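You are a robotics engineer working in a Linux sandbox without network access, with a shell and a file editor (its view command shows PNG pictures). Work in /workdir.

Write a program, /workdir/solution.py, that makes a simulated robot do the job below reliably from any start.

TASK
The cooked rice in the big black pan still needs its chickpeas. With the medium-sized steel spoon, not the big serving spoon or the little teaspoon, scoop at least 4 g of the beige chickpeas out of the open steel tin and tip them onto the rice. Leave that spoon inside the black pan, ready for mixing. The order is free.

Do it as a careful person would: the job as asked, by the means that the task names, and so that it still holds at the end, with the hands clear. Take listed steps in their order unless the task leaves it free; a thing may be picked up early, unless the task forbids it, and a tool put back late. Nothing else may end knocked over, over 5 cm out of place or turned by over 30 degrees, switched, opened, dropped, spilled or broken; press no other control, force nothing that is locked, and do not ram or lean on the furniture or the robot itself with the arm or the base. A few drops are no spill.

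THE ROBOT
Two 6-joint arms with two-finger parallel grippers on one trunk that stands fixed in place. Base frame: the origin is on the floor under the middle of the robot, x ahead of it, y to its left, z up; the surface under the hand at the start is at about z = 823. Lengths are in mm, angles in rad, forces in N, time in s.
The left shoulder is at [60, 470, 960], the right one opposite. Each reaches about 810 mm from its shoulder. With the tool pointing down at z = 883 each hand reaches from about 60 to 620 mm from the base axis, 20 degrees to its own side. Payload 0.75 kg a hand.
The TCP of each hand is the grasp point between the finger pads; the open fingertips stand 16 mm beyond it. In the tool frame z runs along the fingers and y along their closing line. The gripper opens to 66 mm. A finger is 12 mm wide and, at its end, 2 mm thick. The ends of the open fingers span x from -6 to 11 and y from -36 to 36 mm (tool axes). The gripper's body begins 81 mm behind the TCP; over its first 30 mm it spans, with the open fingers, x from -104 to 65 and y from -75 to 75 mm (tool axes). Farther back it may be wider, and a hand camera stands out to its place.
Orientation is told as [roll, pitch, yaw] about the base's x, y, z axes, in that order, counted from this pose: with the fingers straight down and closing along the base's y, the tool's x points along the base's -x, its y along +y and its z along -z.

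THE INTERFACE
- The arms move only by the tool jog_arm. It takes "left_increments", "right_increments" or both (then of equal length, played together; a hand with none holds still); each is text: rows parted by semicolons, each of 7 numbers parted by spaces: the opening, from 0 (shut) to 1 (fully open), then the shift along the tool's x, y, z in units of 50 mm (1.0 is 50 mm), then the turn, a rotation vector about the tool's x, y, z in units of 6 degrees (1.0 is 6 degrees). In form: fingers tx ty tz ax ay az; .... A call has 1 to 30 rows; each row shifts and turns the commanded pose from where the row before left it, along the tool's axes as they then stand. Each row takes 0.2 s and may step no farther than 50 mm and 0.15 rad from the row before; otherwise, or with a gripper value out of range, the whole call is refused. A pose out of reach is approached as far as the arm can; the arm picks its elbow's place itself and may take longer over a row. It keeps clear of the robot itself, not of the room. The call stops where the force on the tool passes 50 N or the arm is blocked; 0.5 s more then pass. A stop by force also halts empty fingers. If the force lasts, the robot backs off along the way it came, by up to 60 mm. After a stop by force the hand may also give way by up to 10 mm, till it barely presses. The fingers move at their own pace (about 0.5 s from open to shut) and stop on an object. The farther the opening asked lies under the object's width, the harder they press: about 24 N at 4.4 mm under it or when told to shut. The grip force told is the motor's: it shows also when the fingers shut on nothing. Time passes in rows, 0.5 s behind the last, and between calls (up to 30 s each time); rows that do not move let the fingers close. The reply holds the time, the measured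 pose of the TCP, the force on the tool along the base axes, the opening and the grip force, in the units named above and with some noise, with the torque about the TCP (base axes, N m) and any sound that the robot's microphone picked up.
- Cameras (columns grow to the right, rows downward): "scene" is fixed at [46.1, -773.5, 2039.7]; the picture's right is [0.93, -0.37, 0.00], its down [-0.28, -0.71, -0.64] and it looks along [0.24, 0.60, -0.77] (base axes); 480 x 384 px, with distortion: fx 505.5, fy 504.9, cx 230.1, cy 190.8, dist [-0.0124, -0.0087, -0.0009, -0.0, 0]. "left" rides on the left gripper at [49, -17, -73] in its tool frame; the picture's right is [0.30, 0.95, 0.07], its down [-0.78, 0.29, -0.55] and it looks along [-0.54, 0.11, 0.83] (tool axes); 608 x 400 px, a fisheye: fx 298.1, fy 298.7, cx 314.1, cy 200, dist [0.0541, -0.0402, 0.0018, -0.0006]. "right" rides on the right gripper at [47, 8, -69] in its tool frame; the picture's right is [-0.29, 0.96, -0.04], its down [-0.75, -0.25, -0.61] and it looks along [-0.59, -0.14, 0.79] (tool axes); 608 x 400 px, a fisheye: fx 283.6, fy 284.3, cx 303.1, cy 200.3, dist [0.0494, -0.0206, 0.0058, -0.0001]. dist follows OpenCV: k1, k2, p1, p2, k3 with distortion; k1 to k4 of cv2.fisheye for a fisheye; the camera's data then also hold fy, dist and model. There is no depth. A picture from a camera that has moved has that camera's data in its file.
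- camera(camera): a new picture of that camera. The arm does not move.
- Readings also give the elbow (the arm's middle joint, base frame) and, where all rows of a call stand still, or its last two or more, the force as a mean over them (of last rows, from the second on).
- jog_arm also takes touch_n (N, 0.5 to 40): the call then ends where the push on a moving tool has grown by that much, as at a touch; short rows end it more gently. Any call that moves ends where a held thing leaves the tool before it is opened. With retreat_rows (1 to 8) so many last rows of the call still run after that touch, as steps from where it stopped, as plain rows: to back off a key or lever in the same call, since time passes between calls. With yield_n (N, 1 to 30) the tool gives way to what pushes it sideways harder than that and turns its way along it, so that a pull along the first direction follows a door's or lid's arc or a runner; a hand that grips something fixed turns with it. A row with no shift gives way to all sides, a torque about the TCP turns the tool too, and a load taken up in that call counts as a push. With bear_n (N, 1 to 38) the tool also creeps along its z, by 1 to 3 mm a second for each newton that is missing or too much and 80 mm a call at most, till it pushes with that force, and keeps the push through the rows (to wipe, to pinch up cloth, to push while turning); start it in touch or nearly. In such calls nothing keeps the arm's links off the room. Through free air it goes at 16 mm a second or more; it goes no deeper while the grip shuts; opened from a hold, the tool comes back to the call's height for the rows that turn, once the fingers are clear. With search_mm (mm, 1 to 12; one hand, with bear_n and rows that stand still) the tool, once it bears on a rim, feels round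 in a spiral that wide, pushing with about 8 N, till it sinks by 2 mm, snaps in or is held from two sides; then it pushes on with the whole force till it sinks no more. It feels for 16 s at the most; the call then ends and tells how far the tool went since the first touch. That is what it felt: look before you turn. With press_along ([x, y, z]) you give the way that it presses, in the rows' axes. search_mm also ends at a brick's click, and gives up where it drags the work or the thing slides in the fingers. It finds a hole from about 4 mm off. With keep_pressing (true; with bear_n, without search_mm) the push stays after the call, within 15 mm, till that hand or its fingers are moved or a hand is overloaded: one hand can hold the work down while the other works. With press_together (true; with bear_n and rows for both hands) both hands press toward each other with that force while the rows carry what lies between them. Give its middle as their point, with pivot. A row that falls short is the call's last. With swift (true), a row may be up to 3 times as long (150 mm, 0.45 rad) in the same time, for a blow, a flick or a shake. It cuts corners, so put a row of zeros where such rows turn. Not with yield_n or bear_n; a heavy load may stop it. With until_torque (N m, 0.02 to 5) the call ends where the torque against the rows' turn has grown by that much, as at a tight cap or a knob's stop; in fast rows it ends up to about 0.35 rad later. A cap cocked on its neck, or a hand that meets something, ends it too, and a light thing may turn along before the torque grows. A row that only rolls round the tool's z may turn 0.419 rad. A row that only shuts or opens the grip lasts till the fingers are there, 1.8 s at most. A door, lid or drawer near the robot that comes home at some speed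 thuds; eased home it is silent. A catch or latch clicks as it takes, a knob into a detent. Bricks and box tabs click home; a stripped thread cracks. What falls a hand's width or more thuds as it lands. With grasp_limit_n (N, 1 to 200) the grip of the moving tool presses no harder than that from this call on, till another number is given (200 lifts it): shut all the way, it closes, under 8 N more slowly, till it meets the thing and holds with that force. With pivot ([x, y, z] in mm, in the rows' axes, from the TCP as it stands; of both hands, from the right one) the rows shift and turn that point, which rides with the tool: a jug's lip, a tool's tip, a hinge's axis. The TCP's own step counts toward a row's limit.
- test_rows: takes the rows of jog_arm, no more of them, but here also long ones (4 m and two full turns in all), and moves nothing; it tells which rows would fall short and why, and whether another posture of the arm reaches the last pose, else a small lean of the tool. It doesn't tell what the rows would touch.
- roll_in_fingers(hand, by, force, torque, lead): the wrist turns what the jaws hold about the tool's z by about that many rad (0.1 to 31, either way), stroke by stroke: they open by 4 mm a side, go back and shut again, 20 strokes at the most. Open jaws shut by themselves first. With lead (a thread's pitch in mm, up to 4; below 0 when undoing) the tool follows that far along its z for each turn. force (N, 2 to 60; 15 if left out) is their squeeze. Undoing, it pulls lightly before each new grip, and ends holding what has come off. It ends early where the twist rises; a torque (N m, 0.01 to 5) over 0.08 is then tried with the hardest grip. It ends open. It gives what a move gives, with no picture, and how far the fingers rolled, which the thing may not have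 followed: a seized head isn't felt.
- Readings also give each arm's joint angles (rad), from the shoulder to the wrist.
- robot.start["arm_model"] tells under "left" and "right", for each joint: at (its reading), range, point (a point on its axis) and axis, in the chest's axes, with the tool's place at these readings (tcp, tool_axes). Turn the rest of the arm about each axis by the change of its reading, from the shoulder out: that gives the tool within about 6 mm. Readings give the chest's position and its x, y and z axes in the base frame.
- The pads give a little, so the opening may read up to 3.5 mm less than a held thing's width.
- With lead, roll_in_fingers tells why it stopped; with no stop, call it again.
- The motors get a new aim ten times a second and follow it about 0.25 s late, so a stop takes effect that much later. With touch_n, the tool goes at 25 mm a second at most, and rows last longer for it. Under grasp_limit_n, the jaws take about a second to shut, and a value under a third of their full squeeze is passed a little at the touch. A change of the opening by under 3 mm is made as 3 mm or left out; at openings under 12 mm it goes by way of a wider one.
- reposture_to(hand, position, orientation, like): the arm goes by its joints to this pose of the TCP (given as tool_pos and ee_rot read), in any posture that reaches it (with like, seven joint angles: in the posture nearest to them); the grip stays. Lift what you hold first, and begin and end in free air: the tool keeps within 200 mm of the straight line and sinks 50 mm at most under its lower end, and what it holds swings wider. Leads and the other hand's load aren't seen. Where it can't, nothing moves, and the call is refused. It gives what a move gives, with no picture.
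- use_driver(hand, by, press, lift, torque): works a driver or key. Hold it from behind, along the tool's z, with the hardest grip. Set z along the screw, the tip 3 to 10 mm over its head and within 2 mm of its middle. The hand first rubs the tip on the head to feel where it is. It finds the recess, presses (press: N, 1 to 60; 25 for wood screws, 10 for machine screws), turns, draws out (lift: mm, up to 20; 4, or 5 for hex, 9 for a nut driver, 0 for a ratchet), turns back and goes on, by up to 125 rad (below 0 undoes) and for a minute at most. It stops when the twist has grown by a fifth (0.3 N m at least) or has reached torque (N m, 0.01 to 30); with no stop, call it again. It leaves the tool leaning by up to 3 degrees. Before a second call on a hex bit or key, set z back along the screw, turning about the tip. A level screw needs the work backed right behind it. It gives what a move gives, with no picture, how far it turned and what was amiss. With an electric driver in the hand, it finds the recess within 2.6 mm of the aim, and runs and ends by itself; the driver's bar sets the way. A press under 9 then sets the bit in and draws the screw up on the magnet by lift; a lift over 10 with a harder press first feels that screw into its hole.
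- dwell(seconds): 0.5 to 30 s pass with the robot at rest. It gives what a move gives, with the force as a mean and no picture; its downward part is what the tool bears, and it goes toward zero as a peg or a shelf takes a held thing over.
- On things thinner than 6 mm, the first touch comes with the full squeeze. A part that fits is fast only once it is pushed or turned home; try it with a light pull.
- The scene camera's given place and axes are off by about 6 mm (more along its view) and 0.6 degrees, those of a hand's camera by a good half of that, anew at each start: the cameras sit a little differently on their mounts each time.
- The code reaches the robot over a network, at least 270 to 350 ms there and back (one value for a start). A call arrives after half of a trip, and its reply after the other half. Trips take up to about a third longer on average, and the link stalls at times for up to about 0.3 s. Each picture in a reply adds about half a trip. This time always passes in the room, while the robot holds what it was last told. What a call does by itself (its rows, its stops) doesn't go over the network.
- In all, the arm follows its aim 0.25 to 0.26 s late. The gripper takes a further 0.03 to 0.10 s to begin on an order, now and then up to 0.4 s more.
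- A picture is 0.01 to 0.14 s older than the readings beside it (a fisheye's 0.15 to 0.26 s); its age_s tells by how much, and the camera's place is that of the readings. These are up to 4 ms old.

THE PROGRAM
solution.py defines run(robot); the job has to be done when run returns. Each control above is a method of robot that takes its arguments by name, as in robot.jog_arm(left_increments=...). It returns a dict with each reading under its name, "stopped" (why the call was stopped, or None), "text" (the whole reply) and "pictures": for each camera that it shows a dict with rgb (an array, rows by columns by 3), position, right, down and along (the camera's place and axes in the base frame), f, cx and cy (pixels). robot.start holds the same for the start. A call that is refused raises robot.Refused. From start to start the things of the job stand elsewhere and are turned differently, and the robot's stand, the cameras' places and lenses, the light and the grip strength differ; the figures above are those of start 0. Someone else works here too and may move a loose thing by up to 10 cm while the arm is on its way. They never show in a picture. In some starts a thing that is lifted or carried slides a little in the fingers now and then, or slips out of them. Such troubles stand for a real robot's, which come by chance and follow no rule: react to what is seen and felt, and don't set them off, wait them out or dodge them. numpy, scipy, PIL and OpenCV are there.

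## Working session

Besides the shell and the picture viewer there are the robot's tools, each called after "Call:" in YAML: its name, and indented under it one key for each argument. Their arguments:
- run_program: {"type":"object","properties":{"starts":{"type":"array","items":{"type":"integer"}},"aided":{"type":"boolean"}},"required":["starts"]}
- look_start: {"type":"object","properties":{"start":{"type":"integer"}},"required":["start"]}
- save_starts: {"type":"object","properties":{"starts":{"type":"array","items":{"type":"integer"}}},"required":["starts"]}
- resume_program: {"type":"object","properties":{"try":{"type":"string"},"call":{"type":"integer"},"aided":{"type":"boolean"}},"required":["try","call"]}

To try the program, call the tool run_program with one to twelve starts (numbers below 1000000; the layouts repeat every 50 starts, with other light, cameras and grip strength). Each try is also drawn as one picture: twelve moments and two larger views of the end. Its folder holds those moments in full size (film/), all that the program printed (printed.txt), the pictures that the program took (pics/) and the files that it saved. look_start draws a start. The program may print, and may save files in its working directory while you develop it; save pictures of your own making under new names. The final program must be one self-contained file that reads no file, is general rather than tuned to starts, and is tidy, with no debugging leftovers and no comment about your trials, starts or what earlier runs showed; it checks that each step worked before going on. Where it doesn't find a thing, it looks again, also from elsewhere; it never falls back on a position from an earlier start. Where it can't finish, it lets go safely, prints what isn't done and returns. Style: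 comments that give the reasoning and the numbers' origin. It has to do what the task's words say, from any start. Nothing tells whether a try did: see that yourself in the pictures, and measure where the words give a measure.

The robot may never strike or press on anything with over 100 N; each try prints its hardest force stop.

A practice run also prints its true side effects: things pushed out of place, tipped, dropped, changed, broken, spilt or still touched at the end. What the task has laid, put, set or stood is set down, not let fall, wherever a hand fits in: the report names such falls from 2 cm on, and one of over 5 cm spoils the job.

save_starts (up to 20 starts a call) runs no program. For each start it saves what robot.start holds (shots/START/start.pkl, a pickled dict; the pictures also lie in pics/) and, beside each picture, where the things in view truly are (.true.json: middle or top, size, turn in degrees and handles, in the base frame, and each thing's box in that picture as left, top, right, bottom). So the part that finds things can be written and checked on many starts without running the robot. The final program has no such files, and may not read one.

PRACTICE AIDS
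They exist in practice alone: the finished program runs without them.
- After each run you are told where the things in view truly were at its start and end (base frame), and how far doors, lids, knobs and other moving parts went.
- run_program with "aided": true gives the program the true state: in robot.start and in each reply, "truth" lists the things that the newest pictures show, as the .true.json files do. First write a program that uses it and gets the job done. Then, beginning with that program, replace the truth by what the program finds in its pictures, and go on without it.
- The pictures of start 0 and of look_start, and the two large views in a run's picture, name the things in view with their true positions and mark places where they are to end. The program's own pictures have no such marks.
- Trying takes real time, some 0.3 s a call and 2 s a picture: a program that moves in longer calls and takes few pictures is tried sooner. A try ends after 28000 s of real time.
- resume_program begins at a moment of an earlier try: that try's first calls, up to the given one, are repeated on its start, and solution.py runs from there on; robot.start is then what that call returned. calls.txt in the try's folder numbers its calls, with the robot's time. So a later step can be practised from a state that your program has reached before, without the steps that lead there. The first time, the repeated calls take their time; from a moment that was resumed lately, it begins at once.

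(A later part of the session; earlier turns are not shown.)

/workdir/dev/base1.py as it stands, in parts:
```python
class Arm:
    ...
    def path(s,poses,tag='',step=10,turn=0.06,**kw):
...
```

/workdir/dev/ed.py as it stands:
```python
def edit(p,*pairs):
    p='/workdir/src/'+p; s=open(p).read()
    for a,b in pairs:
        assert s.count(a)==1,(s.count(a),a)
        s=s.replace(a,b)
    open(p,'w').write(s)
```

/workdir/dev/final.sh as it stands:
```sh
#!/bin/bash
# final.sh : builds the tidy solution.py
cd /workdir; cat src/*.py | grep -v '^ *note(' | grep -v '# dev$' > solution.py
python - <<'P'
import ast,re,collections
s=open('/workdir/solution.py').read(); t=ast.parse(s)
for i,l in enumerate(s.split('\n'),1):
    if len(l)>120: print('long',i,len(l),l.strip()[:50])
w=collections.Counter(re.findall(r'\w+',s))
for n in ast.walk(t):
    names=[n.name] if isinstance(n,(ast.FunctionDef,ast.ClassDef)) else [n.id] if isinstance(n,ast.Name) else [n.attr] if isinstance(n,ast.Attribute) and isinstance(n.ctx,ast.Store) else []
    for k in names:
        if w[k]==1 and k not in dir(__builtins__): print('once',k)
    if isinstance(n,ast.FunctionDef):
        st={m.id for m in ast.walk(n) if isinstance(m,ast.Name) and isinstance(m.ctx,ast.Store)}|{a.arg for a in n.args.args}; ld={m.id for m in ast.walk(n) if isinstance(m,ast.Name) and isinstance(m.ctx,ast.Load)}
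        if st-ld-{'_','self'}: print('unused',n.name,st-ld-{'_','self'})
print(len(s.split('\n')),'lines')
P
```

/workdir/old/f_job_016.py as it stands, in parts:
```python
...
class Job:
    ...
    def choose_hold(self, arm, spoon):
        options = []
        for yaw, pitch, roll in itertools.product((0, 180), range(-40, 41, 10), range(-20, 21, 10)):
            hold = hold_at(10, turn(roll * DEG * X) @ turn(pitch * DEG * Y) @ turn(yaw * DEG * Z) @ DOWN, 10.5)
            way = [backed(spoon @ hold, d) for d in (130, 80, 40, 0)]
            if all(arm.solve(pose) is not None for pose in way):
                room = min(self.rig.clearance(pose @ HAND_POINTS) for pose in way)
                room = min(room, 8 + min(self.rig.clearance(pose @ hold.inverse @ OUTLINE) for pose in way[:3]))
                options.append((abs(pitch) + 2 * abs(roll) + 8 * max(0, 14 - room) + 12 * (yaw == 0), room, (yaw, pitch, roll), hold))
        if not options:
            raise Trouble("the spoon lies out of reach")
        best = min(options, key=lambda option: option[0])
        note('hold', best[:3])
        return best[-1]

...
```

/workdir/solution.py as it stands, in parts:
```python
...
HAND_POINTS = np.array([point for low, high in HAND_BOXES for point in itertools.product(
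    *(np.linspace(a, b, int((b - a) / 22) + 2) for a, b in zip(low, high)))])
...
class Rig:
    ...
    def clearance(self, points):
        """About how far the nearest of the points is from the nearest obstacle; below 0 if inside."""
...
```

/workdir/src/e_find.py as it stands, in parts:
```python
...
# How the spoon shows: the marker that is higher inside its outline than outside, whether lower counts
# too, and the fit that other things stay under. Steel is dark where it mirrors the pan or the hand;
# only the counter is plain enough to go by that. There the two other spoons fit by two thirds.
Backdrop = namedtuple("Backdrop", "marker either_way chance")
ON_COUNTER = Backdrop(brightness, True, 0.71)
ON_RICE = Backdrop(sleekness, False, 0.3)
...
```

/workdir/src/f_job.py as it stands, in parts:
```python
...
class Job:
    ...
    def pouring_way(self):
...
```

```bash
cd /workdir && sed -n 715,1130p solution.py
```

```text
def hold_at(x, hand, depth):
    """The tool's pose in the spoon's frame, with the fingertips depth mm past the spoon's point x."""
    return shift(on_spoon(x)) @ hand @ shift(depth * Z - FINGERTIP)


def backed(pose, distance):
    return pose @ shift(-distance * Z)


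def raised(pose, height):
    return shift(height * Z) @ pose


def level_like(spoon, place):
    return shift(place) @ turn(azimuth_of(spoon.x) * Z)


# Grips on the spoon. Two that follow each other lie 30 mm or more apart, as a finger is 12 mm wide.
# It is picked up by its waist, which stands highest and out of which the squeeze cannot drive it.
WAIST = 22
WAIST_OPENING = (2.0, 7.4)  # it is 2 mm thick and 6 mm wide; 4 cm farther back the handle is 9 mm wide
# The left hand takes it by its faces, where the handle rises by 10 degrees. That hand comes in 20
# degrees from below, to clear the right hand's rail, and its squeeze then rolls the spoon square.
SLANT_HOLD, FLAT_HOLD = (hold_at(-16, attitude(0, -10, roll) @ attitude(-10) @ pointing(-Y, Z), 7) for roll in (-20, 0))
PEN_HOLD = hold_at(-46, attitude(0, -8.5) @ pointing(X, -Z), 0)  # 140 mm stick out, for a tin 100 mm deep
BACK_HOLD = hold_at(WAIST, attitude(180, -20) @ DOWN, 12)  # leaning away from the left hand's rail
EDGE_HOLD = hold_at(-16, attitude(180) @ DOWN, 9)  # from above, so that it can be laid down flat
OVER_BOWL = shift(70 * X)  # from there the camera, which looks backward, sees the spoon up to its tip
# Attitudes of the spoon that suit both wrists when it changes hands, the best first.
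FLAT_MEETINGS = [(azimuth, 10, roll) for roll in (45, 25) for azimuth in (0, -15, 15)]
BACK_MEETINGS = [(azimuth, pitch, 25) for pitch in (0, -10) for azimuth in (0, -15, 15)]
EDGE_MEETINGS = [(azimuth, pitch) for pitch in (20, 35) for azimuth in (40, 55, 25, 70, 10)]

# Ways of the spoon's tip: mm ahead of and over a point, then its pitch and its roll in degrees.
# In the tin they count from the middle of its foot. The spoon goes in steeply, sweeps across the
# bottom to the far wall, and climbs that wall, so that the chickpeas cannot roll off, while it levels
# out as far as the near rim lets the handle. It leaves the wall under the rim: what falls, falls back.
HOVER = [(-8, 143, 55), (-8, 119, 65)]
ENTER = [(-10, 108, 76), (-12, 42, 76)]
DIG = [(-10, 25, 74), (-2, 13, 70), (15, 11, 61), (30, 13, 54), (32, 24, 49), (34, 42, 40), (36, 66, 24),
       (36, 74, 18), (25, 79, 16), (23, 89, 10), (21, 114, 2)]
LEAVE = [(11, 154, -2), (0, 190, -2)]
CARRY = (0, 180, -2)  # over the rice; the hand hangs 105 mm lower than the tip and still clears the tin
# Ways to pour, for ever farther pans: mm short of the middle (the rice reaches 120 mm from it), the height
# at which the handle clears the pan's handles, and the pitch. The arm's reach allows no pitch that gets
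# all chickpeas over the lip, so the spoon is then rolled on its side; the rest lands 30 mm behind the tip.
POURS = [(20, 30, 56), (45, 30, 56), (55, 30, 50), (55, 30, 42), (55, 30, 35), (55, 35, 28), (55, 42, 22), (80, 48, 22)]
ENOUGH = 5.5  # grams: the 4 g asked for, and a margin as they are only estimated
SCOOPS, ATTEMPTS = 4, 8  # at the most


class Job:
    def __init__(self, robot):
        self.rig = Rig(robot)
        self.arms = self.left, self.right = self.rig.left, self.rig.right
        self.counter = None  # its height
        self.tin = self.pan = self.rice = None  # the middles of their tops
        self.free_place = None  # the pose in which the spoon lay on the counter
        self.last_found = None  # where it was found last
        self.grams, self.scoops = 0.0, 0

    # Looking

    def look_round(self, attempt):
        """Pictures from above, from a little elsewhere at each attempt; the first also calibrate."""
        aside = shift(10 * attempt * heading(2.4 * attempt))
        pictures = []
        for arm in self.arms:
            arm.other.park()
            arm.width = FULL_OPENING
            for view in SLANTED_VIEWS[arm.side] * (self.counter is None) + PLAN_VIEWS[arm.side]:
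                if arm.solve(aside @ view_pose(*view)) is not None:
                    arm.swing(aside @ view_pose(*view))
                    pictures.append(arm.look())
        if self.counter is None and not calibrate(self.arms, pictures):
            raise Trouble("the pictures of the two hands do not fit together")
        return [picture for picture in pictures if picture.tool.z[2] < -0.8]

    def survey(self, pictures):
        """Find the counter, about 820 mm high, and on it the tin, the pan and the tumblers beside the tin."""
        self.counter = 820 + find_level(pictures, grid(120, 200, 2) + [460, -250, 820], range(-25, 26))
        level = self.counter * Z
        self.rig.obstacles = {"counter": (level + 15 * Z, 0, 2000)}  # with the cutlery on it
        self.note_tin(find_tin(pictures, level + [430, -100, TIN_HEIGHT], (250, 330)))
        pan = find_pan(pictures, level + [470, 200, PAN_HEIGHT], (220, 300))
        self.note_pan(pan, find_level(pictures, grid(60, 60, 1.5) + pan, range(-70, -20)) * Z)
        for number, top in enumerate(find_tumblers(pictures, level + [490, -200, TUMBLER_HEIGHT], (230, 320))):
            if norm(top - self.tin) > 60:
                self.rig.obstacles[f"tumbler {number}"] = (top, 0, TUMBLER_RADIUS)

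    def note_tin(self, top):
        self.tin = top
        self.rig.obstacles["tin"] = (top, 0, TIN_RADIUS)

    def note_pan(self, top, down_to_rice):
        """Its two handles stand 25 mm over and 35 mm outside the rim; they are taken to be all round."""
        self.pan, self.rice = top, top + down_to_rice
        self.rig.obstacles.update(rice=(self.rice, 0, PAN_RADIUS), wall=(top, PAN_RADIUS - 15, PAN_RADIUS),
                                  handles=(top + 25 * Z, PAN_RADIUS, PAN_RADIUS + 35))

    def locate_spoon(self, pictures):
        """The spoon's pose on the counter or, if it has been carried there, in the pan; and which of them."""
        for arm, y in ((self.right, -260), (self.left, 200)):
            spoon = find_spoon([p for p in pictures if p.arm is arm], ON_COUNTER, [440, y, self.counter], 300)
            if spoon:
                self.free_place = level_like(spoon, spoon.at)
                return spoon, ON_COUNTER
        spoon = find_spoon([p for p in pictures if p.arm is self.left], ON_RICE, self.rice, 110)
        if not (spoon and self.free_place):
            raise Trouble("the spoon is not in view")
        return spoon, ON_RICE

    def weigh(self, spoon):
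        """What has been seen on the rice once stays there, even if the spoon hides it later."""
        self.grams = max(self.grams, weigh_chickpeas(self.left.look(), self.rice, spoon))
        print(f"About {self.grams:.1f} g of chickpeas show on the rice.")

    def watch(self, target, distance):
        """Have a point so far from the left camera, 22 degrees off the fingers' line, where they hide nothing."""
        eye = np.array([50, 0, -70]) + distance * (turn(-22 * DEG * Y) @ Z)
        self.left.width = FULL_OPENING
        for lean in range(10, 61, 5):
            pose = view_pose(*target, azimuth_of(target - self.left.shoulder) / DEG, lean) @ shift(-eye)
            if self.left.solve(pose) is not None:
                return self.left.swing(pose)
        raise Trouble("the left hand cannot look into the pan")

    def review_hold(self, arm):
        """See from the other hand how the spoon has slid and swung between the flat of the fingers."""
        grip = arm.hold @ FINGERTIP
        seen, fit, _ = fit_spoon([arm.other.look()], IN_THE_AIR, arm.spoon, (6, 4, 0, 0, 0, 9), grip)
        if fit > IN_THE_AIR.chance:
            arm.hold = seen.inverse @ arm.pose

    # Taking, passing on and laying down the spoon

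    def choose_hold(self, spoon, arms):
        """One of the arms and its grip on the lying spoon, leaning no more than the things nearby call for."""
        options = []
        for arm, yaw, pitch, roll in itertools.product(arms, (180, 0), range(-40, 41, 10), range(-20, 21, 10)):
            hold = hold_at(WAIST, attitude(0, pitch, roll) @ attitude(yaw) @ DOWN, 12)
            way = [backed(spoon @ hold, distance) for distance in (130, 80, 40, 0)]
            if all(arm.solve(pose) is not None for pose in way):
                room = min(*(self.rig.clearance(pose @ PALM_POINTS) for pose in way),
                           *(self.rig.clearance(pose @ hold.inverse @ OUTLINE) + 8 for pose in way[:3]))
                # A roll twists the spoon in the grip. At yaw 0, the fingers hide the bowl from the camera.
                cost = abs(pitch) + 2 * abs(roll) + 12 * (yaw == 0) + 8 * max(0, 14 - room) - 25 * arm.at_ease(*way)
                options.append((cost + 0.1 * norm(spoon.at - arm.shoulder), arm, hold))
        if not options:
            raise Trouble("the spoon lies out of reach")
        return min(options, key=lambda option: option[0])[1:]

    def look_from_both_sides(self, arm, hold, spoon):
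        """The spoon may rest rolled by 15 degrees. Two views 90 mm to either side tell that; one from above can't."""
        level, pictures = level_like(spoon, spoon.at), []
        arm.width = 20
        for side in (-90, 90):
            pose = level @ shift(side * Y) @ backed(hold, 130) @ shift(20 * X)
            if arm.solve(pose) is not None and self.rig.clearance(pose @ HAND_POINTS) > 20:
                arm.swing(pose)
                pictures.append(arm.look())
        if not pictures:
            return spoon
        seen, fit, _ = fit_spoon(pictures, ON_COUNTER, level, (3, 2, 1.5, 12, 3, 1.5))
        if fit < ON_COUNTER.chance:
            raise Trouble("the spoon does not show from closer by")
        return raised(seen, (level @ on_spoon(WAIST) - seen @ on_spoon(WAIST))[2])  # the counter tells its height best

    def pick_up(self, spoon, backdrop):
        """Go down to the spoon, look on the way and once more before the fingers shut, and lift it.

        Sideways the aim has to be fine: a finger that touches 3 mm before the other can flip the spoon.
        A spoon that shows faintly from close by has been moved, unless it was found there twice over.
        """
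        stayed = self.last_found is not None and norm(spoon.at - self.last_found) < 12
        self.last_found = spoon.at
        arm, hold = self.choose_hold(spoon, self.arms)
        if backdrop is ON_COUNTER:
            spoon = self.look_from_both_sides(arm, hold, spoon)
            arm, hold = self.choose_hold(spoon, [arm])
        arm.swing(backed(spoon @ hold, 130))
        for height, arm.width in ((50, 40), (0, 28), (0, 28)):
            goal = backed(spoon @ hold, height)
            if norm((goal.inverse @ arm.pose.at) / [3, 1.3, 3]) > 1:
                arm.move(goal, within=1.6 + height / 10, speed=70 + height)
                seen, fit, _ = fit_spoon([arm.look()], backdrop, spoon, (3, 2, 0, 0, 0, 1.5))
                if norm(seen.at - self.last_found) > 12 or (fit < backdrop.chance and not stayed):
                    raise Trouble("the spoon is no longer where it was")
                if fit > backdrop.chance:
                    spoon = seen
        self.shut_on_spoon(arm, hold, *WAIST_OPENING)
        arm.move(backed(goal, 130), speed=80)
        self.check_grip(arm)

    def check_grip(self, arm):
        """Held by its edges, the spoon can roll over onto its faces; the fingers then shut further."""
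        if abs(arm.hold.y[1]) > 0.7 and arm.opening < WAIST_OPENING[0]:
            raise Trouble(f"the spoon has rolled in the {arm.side} fingers")

    def shut_on_spoon(self, arm, hold, least=0.6, most=13):
        if not least < arm.grip(0) < most:
            raise Trouble(f"the {arm.side} fingers have missed their place on the spoon: they shut to {arm.opening} mm")
        arm.hold = hold

    def let_go(self, arm, width):
        arm.hold = None
        arm.grip(width)
        arm.move(backed(arm.pose, 80), speed=100)

    def offer(self, giver, place, attitudes, grips):
        """Hold the spoon near a place so that the arms can come and go for these further grips."""
        def fits(spoon):
            return all(arm.at_ease(pose) and self.rig.clearance(arm.body(arm.solve(pose), PALM_POINTS)) > 20
                       for arm, hold in [(giver, giver.hold), *grips]
                       for pose in (spoon @ hold, backed(spoon @ hold, 85)))

        def cost(spoon):
            """Nearer to the robot counts double, as a spoon that slips out there may miss the counter."""
            q, aside = giver.solve(spoon @ giver.hold), spoon.at - place
            return np.inf if q is None else norm(aside) + max(0, -aside[0]) + 50 * abs(q - giver.joints).max()

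        for spoon in sorted((shift(place + aside) @ attitude(*angles) for aside in grid(210, 210, 30).reshape(-1, 3)
                             for angles in attitudes), key=cost):
            if self.rig.clearance(spoon @ OUTLINE) > 12 and fits(spoon):
                return giver.swing(spoon @ giver.hold)
        raise Trouble("the hands cannot meet")

    def take_over(self, taker, hold, look_first=False):
        """Take the spoon from the other hand, which only lets go once this one has it."""
        giver = taker.other
        self.check_grip(giver)
        taker.width = 44
        if look_first:
            taker.swing(backed(giver.spoon @ OVER_BOWL @ hold, 80))
            self.review_hold(giver)
        else:
            taker.swing(backed(giver.spoon @ hold, 80))
        taker.move(backed(giver.spoon @ hold, 40), giver.spoon @ hold, within=1.8, speed=80)
        self.check_grip(giver)
        self.shut_on_spoon(taker, hold)
        self.let_go(giver, 44)

    def take_like_a_pen(self):
        left, right = self.arms
        if left.hold:
            self.offer(left, self.rice + 120 * Z, EDGE_MEETINGS, [(right, PEN_HOLD)])
            return self.take_over(right, PEN_HOLD)
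        self.offer(right, [self.pan[0], -140, self.counter + 205], FLAT_MEETINGS,
                   [(left, SLANT_HOLD), (right, SLANT_HOLD @ FLAT_HOLD.inverse @ PEN_HOLD)])
        self.take_over(left, SLANT_HOLD)
        left.hold = FLAT_HOLD
        self.review_hold(left)
        try:
            self.take_over(right, PEN_HOLD)
        except Trouble:
            if left.hold:  # held from the side, it cannot be laid down flat; so the right hand takes it back
                self.let_go(right, 44)
                right.park()
                self.offer(left, left.spoon.at, BACK_MEETINGS, [(right, BACK_HOLD)])
                self.take_over(right, BACK_HOLD)
            raise

    def pass_to_left(self):
        self.offer(self.right, self.rice + 120 * Z, EDGE_MEETINGS,
                   [(self.left, EDGE_HOLD), (self.left, OVER_BOWL @ EDGE_HOLD)])
        self.take_over(self.left, EDGE_HOLD, look_first=True)

    def set_down(self, arm, place):
        """Lay the spoon at about that pose, as level as the grip allows, and only then let go."""
        toward = heading(azimuth_of(arm.shoulder - place.at))
        tilts = [(0, 0), (20, 0), (35, 0), (45, 0), (0, 55), (0, 65)]  # pitch and roll
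        options = []
        for tilt, yaw, nearer in itertools.product(tilts, range(0, 360, 30), (0, 20, 40)):
            spoon = shift(nearer * toward) @ place @ attitude(yaw, *tilt)
            spoon = raised(spoon, place.at[2] - (spoon @ OUTLINE)[:, 2].min())
            rest = spoon @ arm.hold
            path = arm.plan([backed(rest, 90), raised(rest, -3)])
            room = self.rig.clearance(np.vstack([rest @ PALM_POINTS, raised(spoon, 25) @ OUTLINE]))
            if path is not None and room > 3:
                # Crosswise it may land on other cutlery, and a wide turn of a joint swings it about.
                cost = 3 * sum(tilt) + nearer + 60 * abs(np.sin(yaw * DEG)) + 30 * abs(path[0] - arm.joints).max()
                options.append((cost, rest))
        if not options:
            raise Trouble("there is no way to lay the spoon down")
        rest = min(options, key=lambda option: option[0])[1]
        arm.swing(backed(rest, 70))
        arm.move(backed(rest, 12), speed=80)
        arm.move(raised(rest, -1), speed=25)
        self.let_go(arm, 28)

    # Scooping and pouring

    def spoon_way(self, frame, stations):
        """Poses of the right hand that put the spoon's tip at the stations, counted from the frame."""
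        return [frame @ shift([ahead, 0, height]) @ attitude(0, *tilt) @ shift(-TIP) @ self.right.hold
                for ahead, height, *tilt in stations]

    def choose_frame(self, foot, stations):
        """A frame at the foot, turned so that the wrist stays bent and the hand clear; or None."""
        for offset in (-25, -15, -35, 20, 30, -45, -20, -12, -8, -4, 0):
            frame = shift(foot) @ turn((azimuth_of(foot - self.right.shoulder) + offset * DEG) * Z)
            way = self.spoon_way(frame, stations)
            path = self.right.plan(way)
            if path is not None and path[:, 4].min() > 0.3 and all(self.rig.clearance(p @ HAND_POINTS) > 5 for p in way):
                return frame

    def hover_over_tin(self):
        """Hold the spoon over the tin, which may have been moved, and give the frame to scoop in."""
        right = self.right
        for looks in range(5):
            frame = self.choose_frame(self.tin - TIN_HEIGHT * Z, HOVER + ENTER + DIG + LEAVE)
            if not frame:
                raise Trouble("the tin is out of reach")
            above, hover = self.spoon_way(frame, HOVER)
            if looks and norm(hover.at - right.pose.at) < 12:
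                return frame
            right.swing(above)
            right.move(hover)
            picture, expected = right.look(), self.tin
            self.note_tin(find_tin([picture], expected, (120, 120)))
            if norm(self.tin - expected) < 15:  # the spoon may have swung round the grip, by 15 degrees at times
                grip = right.hold @ FINGERTIP
                swung = bowl_aside(picture, self.tin, right.spoon) / norm(BOWL - grip)
                right.hold = shift(grip) @ turn(-swung * Z) @ shift(-grip) @ right.hold
        raise Trouble("the tin does not stay under the spoon")

    def scoop(self):
        frame = self.hover_over_tin()
        self.pouring_way()  # a spoonful that could not be poured is better not taken
        self.right.move(*self.spoon_way(frame, ENTER), speed=60)
        self.right.move(*self.spoon_way(frame, DIG), speed=28, spin=0.2)
        self.right.move(*self.spoon_way(frame, LEAVE), speed=50, spin=0.2)
        self.scoops += 1

    def pouring_way(self):
        toward = heading(azimuth_of(self.rice - self.right.shoulder))
        for short, height, pitch in POURS:
            stations = [CARRY, (0, 120, 12), (0, height + 20, min(pitch, 30)), (0, height, pitch),
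                        (0, height + 5, pitch, 80), (0, height + 20, min(pitch, 38)), (-50, 110, min(pitch, 35))]
            frame = self.choose_frame(self.rice - short * toward, stations)
            if frame:
                return self.spoon_way(frame, stations)
        raise Trouble("the pan is out of reach")

    def pour(self):
        """Carry the spoonful over the pan, tip it out close over the rice, and draw the spoon back."""
        right = self.right
        over = self.pouring_way()[0]
        right.move(raised(right.pose, over.at[2] - right.pose.at[2]), over, speed=80, spin=0.3)
        pan = find_pan([self.left.look()], self.pan, (120, 120))
        if norm(pan - self.pan) > 10:
            self.note_pan(pan, self.rice - self.pan)
        way = self.pouring_way()
        right.move(*way[:4], speed=60, spin=0.4)
        right.move(*way[4:], speed=120, spin=0.9)  # briskly, as a spoon on its side creeps round in the grip

    # The whole of it

    def attempt(self, number):
        """Do what is left of the job, beginning with empty hands."""
        pictures = self.look_round(number)
        self.survey(pictures)
        spoon, backdrop = self.locate_spoon(pictures)
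        if backdrop is ON_RICE:  # it is where it is to end, and the chickpeas may be there too
            self.watch(self.rice, 410)
            self.weigh(spoon)
            if self.grams >= ENOUGH:
                return
        self.pick_up(spoon, backdrop)
        while self.right.hold or (self.grams < ENOUGH and self.scoops < SCOOPS):
            self.take_like_a_pen()
            self.watch(self.rice, 410)
            if self.grams < ENOUGH:
                self.scoop()
                self.pour()
                self.weigh(self.right.spoon)
            self.pass_to_left()
        self.right.park()
        self.set_down(self.left, level_like(self.left.spoon, self.rice))
        self.watch(self.rice, 300)
        if not find_spoon([self.left.look()], ON_RICE, self.rice, 80):
            raise Trouble("the spoon does not show in the pan")

    def free_hands(self):
        """After trouble: the empty hands back out, then the spoon is laid down, and both arms wait aside."""
        for arm in sorted(self.arms, key=lambda arm: arm.hold is not None):
            clear = raised(arm.pose, max(0, self.counter + 290 - arm.pose.at[2])) if arm.hold else backed(arm.pose, 80)
            if not arm.hold:
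                arm.grip(max(arm.width, 28))
            if arm.plan([clear], arm.joints) is not None:
                arm.move(clear, speed=80)
            if arm.hold:
                self.set_down(arm, self.free_place if arm is self.right else shift(self.rice))
            arm.park()


def run(robot):
    job = Job(robot)
    laid = False
    for number in range(ATTEMPTS + 1):
        try:
            if number:
                job.free_hands()
            if number < ATTEMPTS:
                job.attempt(number)
                laid = True
                break
        except (Trouble, robot.Refused) as trouble:
            print(f"Trouble: {trouble}.")
    if job.grams < 4:
        print("Not done: 4 g of chickpeas have not been seen on the rice.")
    print("The spoon lies in the pan." if laid else "Not done: the spoon has not been seen lying in the pan.")
```

```bash
cd /workdir && python - <<'P'
exec(open('/workdir/dev/ed.py').read())
edit('f_job.py',
("""            if path is not None and path[:, 4].min() > 0.3 and all(self.rig.clearance(p @ HAND_POINTS) > 5 for p in way):
                return frame
""",
"""            room = min(self.rig.clearance(pose @ HAND_POINTS) for pose in way)
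            if path is not None and path[:, 4].min() > 0.3 and room > 5:
                return frame
"""),
("# the spoon may have swung round the grip, by 15 degrees at times","# held by its faces, the spoon can swing round the grip"),
('''def level_like(spoon, place):
''','''def level_like(spoon, place):
    """The pose of a spoon that lies level at the place and points the same way as this one."""
'''),
('''    def pouring_way(self):
''','''    def pouring_way(self):
        """The steepest way within reach: come down tipping the spoon, roll it on its side, and draw back."""
'''),
('''def run(robot):
''','''def run(robot):
    """After any trouble, the hands are freed, and the job goes on from what a new look round shows."""
'''),
)
edit('e_find.py',
("""# too, and the fit that other things stay under. Steel is dark where it mirrors the pan or the hand;
# only the counter is plain enough to go by that. There the two other spoons fit by two thirds.
""",
"""# too, and the fit that other things stay under. Steel is dark where it mirrors the pan or the hand;
# only the counter is plain enough to go by that. A handle is two thirds of the outline, so the big
# and the little spoon, which lie there too, can fit by that much.
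"""))
P
dev/final.sh; grep -n -i -E "trial|earlier|run[s ]|start [0-9]|debug|note\(" solution.py
```

```text
long 1019 121 if path is not None and path[:, 4].min() > 0.3 and
once run
once __matmul__
1128 lines
260:        """Run a joint path at about speed (mm/s) and spin (rad/s), easing in and out of each call."""
585:# The spoon's frame: the origin is under its middle as it lies on the counter, x runs to the bowl'sTraceback (most recent call last):
  File "<stdin>", line 2, in <module>
  File "<string>", line 4, in edit
AssertionError: (0, '            if path is not None and path[:, 4].min() > 0.3 and all(self.rig.clearance(p @ HAND_POINTS) > 5 for p in way):\n                return frame\n')
```

```bash
cd /workdir && grep -n -A10 "def choose_frame" src/f_job.py; grep -n "note(\|# dev$" src/*.py
```

```text
315:    def choose_frame(self, foot, stations):
316-        """A frame at the foot, turned so that the wrist stays bent and the hand clear; or None."""
317-        for offset in (-25, -15, -35, 20, 30, -45, -20, -12, -8, -4, 0):
318-            frame = shift(foot) @ turn((azimuth_of(foot - self.right.shoulder) + offset * DEG) * Z)
319-            way = self.spoon_way(frame, stations)
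320-            path = self.right.plan(way)
321-            if path is not None and path[:, 4].min() > 0.3 and all(self.rig.clearance(p @ HAND_POINTS) > 5 for p in way):
322-                note('way', foot, offset, stations[3])
323-                return frame
324-
325-    def hover_over_tin(self):
src/e_find.py:183:    note('steel', round(filled.max(), 2), offsets[0, filled.argmax(), 1])
src/e_find.py:220:    note('spot', pose and (pose.at, Rotation.from_matrix(pose.axes).as_euler('ZYX', True)), round(contrast, 2), share, sorted(round(float(f[1] * f[2]), 2) for f in fits if norm(f[0].at - pose.at) > 15 or f[0].x @ pose.x < 0.9)[-2:])
src/f_job.py:99:        note('counter', self.counter, 'tin', self.tin, 'rice', self.rice, self.rice[2] - self.counter, [v[0] for k, v in self.rig.obstacles.items() if 'tum' in k])
src/f_job.py:142:        note('review', (arm.spoon.inverse @ seen).at, arm.spoon.turn_to(seen) / DEG, round(fit, 2))
src/f_job.py:176:        note('sides', len(pictures), (level.inverse @ seen @ on_spoon(WAIST)) - on_spoon(WAIST), level.turn_to(seen) / DEG, round(fit, 2))
src/f_job.py:193:        note('hold', arm.side, Rotation.from_matrix((hold @ DOWN.inverse).axes).as_euler('YXZ', True))
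src/f_job.py:200:                note('close', (spoon.inverse @ seen).at, spoon.turn_to(seen) / DEG, round(fit, 2))
src/f_job.py:239:                note('meeting', spoon.at - place, Rotation.from_matrix(spoon.axes).as_euler('ZYX', True), round(cost(spoon)))
src/f_job.py:297:                rest.dev = (tilt, yaw, nearer)  # dev
src/f_job.py:302:        note('rest', *rest.dev)
src/f_job.py:322:                note('way', foot, offset, stations[3])
src/f_job.py:339:            note('tin seen', self.tin - expected)
src/f_job.py:370:        note('pan seen', pan - self.pan)
```

```bash
cd /workdir && python - <<'P'
exec(open('/workdir/dev/ed.py').read())
edit('f_job.py',
("""            if path is not None and path[:, 4].min() > 0.3 and all(self.rig.clearance(p @ HAND_POINTS) > 5 for p in way):
""",
"""            room = min(self.rig.clearance(pose @ HAND_POINTS) for pose in way)
            if path is not None and path[:, 4].min() > 0.3 and room > 5:
"""),
("# the spoon may have swung round the grip, by 15 degrees at times","# held by its faces, the spoon can swing round the grip"),
('''def level_like(spoon, place):
''','''def level_like(spoon, place):
    """The pose of a spoon that lies level at the place and points the same way as this one."""
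'''),
('''    def pouring_way(self):
''','''    def pouring_way(self):
        """The steepest way within reach: come down tipping the spoon, roll it on its side, and draw back."""
'''),
('''def run(robot):
''','''def run(robot):
    """After any trouble, the hands are freed, and the job goes on from what a new look round shows."""
'''),
)
edit('e_find.py',
("""# too, and the fit that other things stay under. Steel is dark where it mirrors the pan or the hand;
# only the counter is plain enough to go by that. There the two other spoons fit by two thirds.
""",
"""# too, and the fit that other things stay under. Steel is dark where it mirrors the pan or the hand;
# only the counter is plain enough to go by that. A handle is two thirds of the outline, so the big
# and the little spoon, which lie there too, can fit by that much.
"""))
P
dev/final.sh; cat dev/mk.sh; grep -n "def run" dev/wrap.py; cp solution.py old/final_v1.py
```

```text
once run
once __matmul__
1133 lines
#!/bin/bash
# mk.sh files... : builds solution.py from src, the given files and the logging wrapper
cd /workdir; cat src/*.py "$@" dev/wrap.py > solution.py; python -c "import ast;ast.parse(open('solution.py').read())"
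81:def run(robot):
```

Call:
run_program:
  starts: [151,181,182,184,186,187,188,189,200,202]
  aided: false

```text
start 151: the program ran to its end; ended at 278 s after 105 calls; force stops 0; side effects: none; picture: runs/049_start151/film.png
truly, at the start (base frame, mm): spoon middle [291.0, -346.0, 829.0], turned 103.0 degrees; chickpea tin middle [404.0, -180.0, 871.0], turned 93.0 degrees; black cooking pan middle [442.0, 124.0, 877.0], turned -37.0 degrees; steel tumbler middle [523.0, -165.0, 867.0], turned -97.0 degrees; steel tumbler middle [516.0, -286.0, 867.0], turned -58.0 degrees
truly, at the end (base frame, mm): spoon middle [442.0, 123.0, 870.0], turned 37.0 degrees; chickpea tin middle [405.0, -180.0, 871.0], turned 93.0 degrees; black cooking pan middle [442.0, 124.0, 877.0], turned -37.0 degrees; chickpea tin lid middle [492.0, 388.0, 828.0], turned -140.0 degrees; steel rice spoon middle [519.0, -533.0, 832.0], turned -89.0 degrees; rice cooker heat dial middle [739.0, 113.0, 873.0], turned to 210.0 degrees (shut 210.0, open 0.0); steel tumbler middle [516.0, -286.0, 867.0], turned -58.0 degrees; steel tumbler middle [523.0, -165.0, 867.0], turned -97.0 degrees; tea pan middle [369.0, -845.0, 870.0], turned -95.0 degrees; teaspoon middle [571.0, -420.0, 825.0], turned -89.0 degrees
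truly, parts that move: rice cooker heat dial turns from 210 (shut) to 0 (open) degrees: 210 at the start, 210 to 210 on the way, 210 at the end; blender speed dial turns from 0 (shut) to 120 (open) degrees: 0 at the start, 0 to 0 on the way, 0 at the end
About 11.7 g of chickpeas show on the rice.
The spoon lies in the pan.

start 181: the program ran to its end; ended at 282 s after 105 calls; force stops 0; side effects: none; picture: runs/049_start181/film.png
truly, at the start (base frame, mm): spoon middle [344.0, -289.0, 820.0], turned 106.0 degrees; chickpea tin middle [457.0, -145.0, 862.0], turned 67.0 degrees; black cooking pan middle [427.0, 134.0, 868.0], turned -96.0 degrees; steel tumbler middle [604.0, -236.0, 858.0], turned -105.0 degrees
truly, at the end (base frame, mm): spoon middle [428.0, 141.0, 861.0], turned 38.0 degrees; chickpea tin middle [454.0, -145.0, 862.0], turned 67.0 degrees; black cooking pan middle [427.0, 134.0, 868.0], turned -96.0 degrees; chickpea tin lid middle [570.0, 398.0, 819.0], turned -66.0 degrees; top left drawer unit drawer middle [530.0, 232.0, 683.0], slid to 0.0 (shut 0.0, open 475.0)
truly, parts that move: top left drawer unit drawer slides from 0 (shut) to 475 (open) mm: 0 at the start, 0 to 0 on the way, 0 at the end; rice cooker heat dial turns from 210 (shut) to 0 (open) degrees: 210 at the start, 210 to 210 on the way, 210 at the end; left pot cupboard door turns from 0 (shut) to 108 (open) degrees: 0 at the start, 0 to 0 on the way, 0 at the end
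About 8.7 g of chickpeas show on the rice.
The spoon lies in the pan.

start 182: the program ran to its end; ended at 344 s after 138 calls; force stops 0; side effects: none; picture: runs/049_start182/film.png
truly, at the start (base frame, mm): spoon middle [475.0, -292.0, 829.0], turned -95.0 degrees; chickpea tin middle [477.0, -98.0, 870.0], turned 148.0 degrees; black cooking pan middle [462.0, 197.0, 876.0], turned -85.0 degrees
truly, at the end (base frame, mm): spoon middle [459.0, 193.0, 871.0], turned 64.0 degrees; chickpea tin middle [477.0, -98.0, 870.0], turned 148.0 degrees; black cooking pan middle [462.0, 197.0, 876.0], turned -85.0 degrees; chickpea tin lid middle [544.0, 490.0, 828.0], turned -45.0 degrees; top left drawer unit drawer middle [514.0, 291.0, 691.0], slid to 0.0 (shut 0.0, open 475.0); tea pan middle [411.0, -777.0, 869.0], turned -136.0 degrees
truly, parts that move: rice cooker heat dial turns from 210 (shut) to 0 (open) degrees: 210 at the start, 210 to 210 on the way, 210 at the end; top left drawer unit drawer slides from 0 (shut) to 475 (open) mm: 0 at the start, 0 to 0 on the way, 0 at the end; large burner knob turns from 0 (shut) to 180 (open) degrees: 0 at the start, 0 to 0 on the way, 0 at the end; left pot cupboard door turns from 0 (shut) to 108 (open) degrees: 0 at the start, 0 to 0 on the way, 0 at the end; blender speed dial turns from 0 (shut) to 120 (open) degrees: 0 at the start, 0 to 0 on the way, 0 at the end
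Trouble: the spoon is no longer where it was.
About 12.3 g of chickpeas show on the rice.
The spoon lies in the pan.

start 184: the program ran to its end; ended at 266 s after 108 calls; force stops 0; side effects: none; picture: runs/049_start184/film.png
truly, at the start (base frame, mm): spoon middle [477.0, -218.0, 819.0], turned 29.0 degrees; chickpea tin middle [533.0, -83.0, 860.0], turned -53.0 degrees; black cooking pan middle [520.0, 205.0, 867.0], turned 170.0 degrees; steel tumbler middle [624.0, -171.0, 856.0], turned -142.0 degrees
truly, at the end (base frame, mm): spoon middle [515.0, 197.0, 861.0], turned 68.0 degrees; chickpea tin middle [533.0, -83.0, 860.0], turned -53.0 degrees; black cooking pan middle [520.0, 205.0, 867.0], turned 170.0 degrees; top left drawer unit drawer middle [559.0, 306.0, 681.0], slid to 0.0 (shut 0.0, open 475.0); steel tumbler middle [669.0, -53.0, 856.0], turned -61.0 degrees; chickpea tin lid middle [683.0, 526.0, 818.0], turned -96.0 degrees; rice cooker heat dial middle [835.0, 212.0, 862.0], turned to 210.0 degrees (shut 210.0, open 0.0)
truly, parts that move: large burner knob turns from 0 (shut) to 180 (open) degrees: 0 at the start, 0 to 0 on the way, 0 at the end; left pot cupboard door turns from 0 (shut) to 108 (open) degrees: 0 at the start, 0 to 0 on the way, 0 at the end; rice cooker heat dial turns from 210 (shut) to 0 (open) degrees: 210 at the start, 210 to 210 on the way, 210 at the end; top left drawer unit drawer slides from 0 (shut) to 475 (open) mm: 0 at the start, 0 to 0 on the way, 0 at the end
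About 8.2 g of chickpeas show on the rice.
The spoon lies in the pan.

start 186: the program ran to its end; ended at 292 s after 107 calls; force stops 0; side effects: none; picture: runs/049_start186/film.png
truly, at the start (base frame, mm): spoon middle [464.0, -316.0, 824.0], turned 68.0 degrees; chickpea tin middle [429.0, -86.0, 865.0], turned -15.0 degrees; black cooking pan middle [496.0, 158.0, 871.0], turned -178.0 degrees; steel tumbler middle [595.0, -47.0, 861.0], turned -95.0 degrees; steel tumbler middle [618.0, -197.0, 861.0], turned -62.0 degrees
truly, at the end (base frame, mm): spoon middle [495.0, 161.0, 865.0], turned 62.0 degrees; chickpea tin middle [427.0, -87.0, 865.0], turned -16.0 degrees; black cooking pan middle [496.0, 158.0, 871.0], turned -178.0 degrees; chickpea tin lid middle [588.0, 436.0, 823.0], turned -69.0 degrees; steel tumbler middle [595.0, -47.0, 861.0], turned -95.0 degrees; top left drawer unit drawer middle [515.0, 289.0, 686.0], slid to 0.0 (shut 0.0, open 475.0); rice cooker heat dial middle [794.0, 206.0, 867.0], turned to 210.0 degrees (shut 210.0, open 0.0)
truly, parts that move: rice cooker heat dial turns from 210 (shut) to 0 (open) degrees: 210 at the start, 210 to 210 on the way, 210 at the end; large burner knob turns from 0 (shut) to 180 (open) degrees: 0 at the start, 0 to 0 on the way, 0 at the end; left pot cupboard door turns from 0 (shut) to 108 (open) degrees: 0 at the start, 0 to 0 on the way, 0 at the end; blender speed dial turns from 0 (shut) to 120 (open) degrees: 0 at the start, 0 to 0 on the way, 0 at the end; top left drawer unit drawer slides from 0 (shut) to 475 (open) mm: 0 at the start, 0 to 0 on the way, 0 at the end
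About 7.8 g of chickpeas show on the rice.
The spoon lies in the pan.

start 187: the program ran to its end; ended at 298 s after 114 calls; force stops 0; side effects: none; picture: runs/049_start187/film.png
truly, at the start (base frame, mm): spoon middle [510.0, -367.0, 834.0], turned 110.0 degrees; chickpea tin middle [391.0, -174.0, 875.0], turned -25.0 degrees; black cooking pan middle [422.0, 120.0, 882.0], turned -79.0 degrees; steel tumbler middle [605.0, -258.0, 871.0], turned -104.0 degrees
truly, at the end (base frame, mm): spoon middle [418.0, 119.0, 875.0], turned 41.0 degrees; chickpea tin middle [395.0, -172.0, 875.0], turned -25.0 degrees; black cooking pan middle [422.0, 120.0, 882.0], turned -79.0 degrees; chickpea tin lid middle [578.0, 370.0, 833.0], turned -111.0 degrees; top left drawer unit drawer middle [514.0, 207.0, 696.0], slid to 0.0 (shut 0.0, open 475.0); sponge middle [319.0, 565.0, 841.0]
truly, parts that move: rice cooker heat dial turns from 210 (shut) to 0 (open) degrees: 210 at the start, 210 to 210 on the way, 210 at the end; top left drawer unit drawer slides from 0 (shut) to 475 (open) mm: 0 at the start, 0 to 0 on the way, 0 at the end; large burner knob turns from 0 (shut) to 180 (open) degrees: 0 at the start, 0 to 0 on the way, 0 at the end; blender speed dial turns from 0 (shut) to 120 (open) degrees: 0 at the start, 0 to 0 on the way, 0 at the end; second left drawer unit drawer slides from 0 (shut) to 475 (open) mm: 0 at the start, 0 to 0 on the way, 0 at the end
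About 10.6 g of chickpeas show on the rice.
The spoon lies in the pan.

start 188: the program ran to its end; ended at 289 s after 110 calls; force stops 0; side effects: none; picture: runs/049_start188/film.png
truly, at the start (base frame, mm): spoon middle [319.0, -260.0, 830.0], turned -13.0 degrees; chickpea tin middle [434.0, -83.0, 871.0], turned -86.0 degrees; black cooking pan middle [439.0, 154.0, 878.0], turned 153.0 degrees; steel tumbler middle [530.0, -216.0, 867.0], turned -121.0 degrees; steel tumbler middle [596.0, -122.0, 867.0], turned -45.0 degrees; teaspoon middle [560.0, -398.0, 826.0], turned -95.0 degrees
truly, at the end (base frame, mm): spoon middle [445.0, 156.0, 871.0], turned 34.0 degrees; chickpea tin middle [435.0, -81.0, 871.0], turned -85.0 degrees; black cooking pan middle [439.0, 154.0, 878.0], turned 153.0 degrees; chickpea tin lid middle [629.0, 395.0, 829.0], turned -41.0 degrees; steel rice spoon middle [491.0, -486.0, 833.0], turned -61.0 degrees; tea pan middle [291.0, -813.0, 870.0], turned -95.0 degrees; teaspoon middle [560.0, -398.0, 826.0], turned -95.0 degrees
truly, parts that move: rice cooker heat dial turns from 210 (shut) to 0 (open) degrees: 210 at the start, 210 to 210 on the way, 210 at the end; top left drawer unit drawer slides from 0 (shut) to 475 (open) mm: 0 at the start, 0 to 0 on the way, 0 at the end; large burner knob turns from 0 (shut) to 180 (open) degrees: 0 at the start, 0 to 0 on the way, 0 at the end; left pot cupboard door turns from 0 (shut) to 108 (open) degrees: 0 at the start, 0 to 0 on the way, 0 at the end; blender speed dial turns from 0 (shut) to 120 (open) degrees: 0 at the start, 0 to 0 on the way, 0 at the end
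About 10.8 g of chickpeas show on the rice.
The spoon lies in the pan.

start 189: the program ran to its end; ended at 286 s after 107 calls; force stops 0; side effects: none; picture: runs/049_start189/film.png
truly, at the start (base frame, mm): spoon middle [322.0, -385.0, 831.0], turned 35.0 degrees; chickpea tin middle [450.0, -270.0, 872.0], turned -159.0 degrees; black cooking pan middle [448.0, 135.0, 878.0], turned 13.0 degrees; steel tumbler middle [570.0, -149.0, 868.0], turned -43.0 degrees; steel tumbler middle [554.0, -304.0, 868.0], turned -142.0 degrees
truly, at the end (base frame, mm): spoon middle [443.0, 133.0, 870.0], turned 69.0 degrees; chickpea tin middle [451.0, -269.0, 872.0], turned -158.0 degrees; black cooking pan middle [448.0, 135.0, 878.0], turned 13.0 degrees; top left drawer unit drawer middle [523.0, 203.0, 693.0], slid to 0.0 (shut 0.0, open 475.0); chickpea tin lid middle [601.0, 449.0, 830.0], turned -106.0 degrees; steel rice spoon middle [512.0, -568.0, 834.0], turned -78.0 degrees; steel tumbler middle [570.0, -149.0, 868.0], turned -43.0 degrees; steel tumbler middle [554.0, -304.0, 868.0], turned -142.0 degrees
truly, parts that move: rice cooker heat dial turns from 210 (shut) to 0 (open) degrees: 210 at the start, 210 to 210 on the way, 210 at the end; top left drawer unit drawer slides from 0 (shut) to 475 (open) mm: 0 at the start, 0 to 0 on the way, 0 at the end; large burner knob turns from 0 (shut) to 180 (open) degrees: 0 at the start, 0 to 0 on the way, 0 at the end; left pot cupboard door turns from 0 (shut) to 108 (open) degrees: 0 at the start, 0 to 0 on the way, 0 at the end
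About 10.5 g of chickpeas show on the rice.
The spoon lies in the pan.

start 200: the program ran to its end; ended at 286 s after 108 calls; force stops 0; side effects: none; picture: runs/049_start200/film.png
truly, at the start (base frame, mm): spoon middle [408.0, -154.0, 832.0], turned 168.0 degrees; chickpea tin middle [490.0, -2.0, 873.0], turned -65.0 degrees; black cooking pan middle [470.0, 329.0, 880.0], turned -54.0 degrees; tea pan middle [438.0, -619.0, 872.0], turned -65.0 degrees; steel tumbler middle [573.0, 77.0, 869.0], turned -73.0 degrees
truly, at the end (base frame, mm): spoon middle [469.0, 332.0, 874.0], turned 52.0 degrees; chickpea tin middle [490.0, -2.0, 873.0], turned -65.0 degrees; black cooking pan middle [470.0, 329.0, 880.0], turned -54.0 degrees; tea pan middle [438.0, -619.0, 872.0], turned -65.0 degrees; steel tumbler middle [573.0, 77.0, 869.0], turned -73.0 degrees; chickpea tin lid middle [637.0, 627.0, 831.0], turned -42.0 degrees; rice cooker heat dial middle [780.0, 345.0, 875.0], turned to 210.0 degrees (shut 210.0, open 0.0)
truly, parts that move: large burner knob turns from 0 (shut) to 180 (open) degrees: 0 at the start, 0 to 0 on the way, 0 at the end; left pot cupboard door turns from 0 (shut) to 108 (open) degrees: 0 at the start, 0 to 0 on the way, 0 at the end; rice cooker heat dial turns from 210 (shut) to 0 (open) degrees: 210 at the start, 210 to 210 on the way, 210 at the end; second left drawer unit drawer slides from 0 (shut) to 475 (open) mm: 0 at the start, 0 to 0 on the way, 0 at the end; blender speed dial turns from 0 (shut) to 120 (open) degrees: 0 at the start, 0 to 0 on the way, 0 at the end
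About 7.2 g of chickpeas show on the rice.
The spoon lies in the pan.

start 202: the program ran to its end; ended at 286 s after 112 calls; force stops 0; side effects: none; picture: runs/049_start202/film.png
truly, at the start (base frame, mm): spoon middle [401.0, -351.0, 836.0], turned -166.0 degrees; chickpea tin middle [458.0, -198.0, 878.0], turned -109.0 degrees; black cooking pan middle [440.0, 55.0, 884.0], turned -71.0 degrees; steel tumbler middle [595.0, -224.0, 874.0], turned -59.0 degrees; steel tumbler middle [624.0, -334.0, 874.0], turned -45.0 degrees; teaspoon middle [586.0, -462.0, 832.0], turned -93.0 degrees
truly, at the end (base frame, mm): spoon middle [428.0, 70.0, 876.0], turned 36.0 degrees; chickpea tin middle [460.0, -198.0, 878.0], turned -110.0 degrees; black cooking pan middle [440.0, 55.0, 884.0], turned -71.0 degrees; steel rice spoon middle [480.0, -570.0, 839.0], turned -94.0 degrees; top left drawer unit drawer middle [531.0, 179.0, 699.0], slid to 0.0 (shut 0.0, open 475.0)
truly, parts that move: top left drawer unit drawer slides from 0 (shut) to 475 (open) mm: 0 at the start, 0 to 0 on the way, 0 at the end; rice cooker heat dial turns from 210 (shut) to 0 (open) degrees: 210 at the start, 210 to 210 on the way, 210 at the end; large burner knob turns from 0 (shut) to 180 (open) degrees: 0 at the start, 0 to 0 on the way, 0 at the end; left pot cupboard door turns from 0 (shut) to 108 (open) degrees: 0 at the start, 0 to 0 on the way, 0 at the end; blender speed dial turns from 0 (shut) to 120 (open) degrees: 0 at the start, 0 to 0 on the way, 0 at the end
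About 12.4 g of chickpeas show on the rice.
The spoon lies in the pan.
```

```bash
cd /workdir && ls runs/049_start151 runs/049_start151/pics | tail -20; cat > dev/last.py <<'P'
import sys,glob,cv2,numpy as np
ds=sorted(d for r in sys.argv[1:] for d in glob.glob(f'/workdir/runs/{r}_start*'))
ims=[]
for d in ds:
    f=sorted(glob.glob(d+'/pics/*_left.png'))[-1]
    im=cv2.imread(f)[20:360,130:490]
    im=cv2.resize(im,None,fx=1.25,fy=1.25,interpolation=cv2.INTER_CUBIC)
    cv2.putText(im,d.split('/')[-1],(4,18),0,0.6,(0,255,255),2); ims.append(im)
while len(ims)%4: ims.append(ims[0]*0)
cv2.imwrite('/tmp/m.png',np.vstack([np.hstack(ims[i:i+4]) for i in range(0,len(ims),4)]))
P
python dev/last.py 049
```

```text
067_right.json
067_right.png
069_right.json
069_right.png
073_right.json
073_right.png
075_right.json
075_right.png
089_right.json
089_right.png
102_right.json
102_right.png
110_left.json
110_left.png
115_left.json
115_left.png
118_left.json
118_left.png
132_left.json
132_left.png
```

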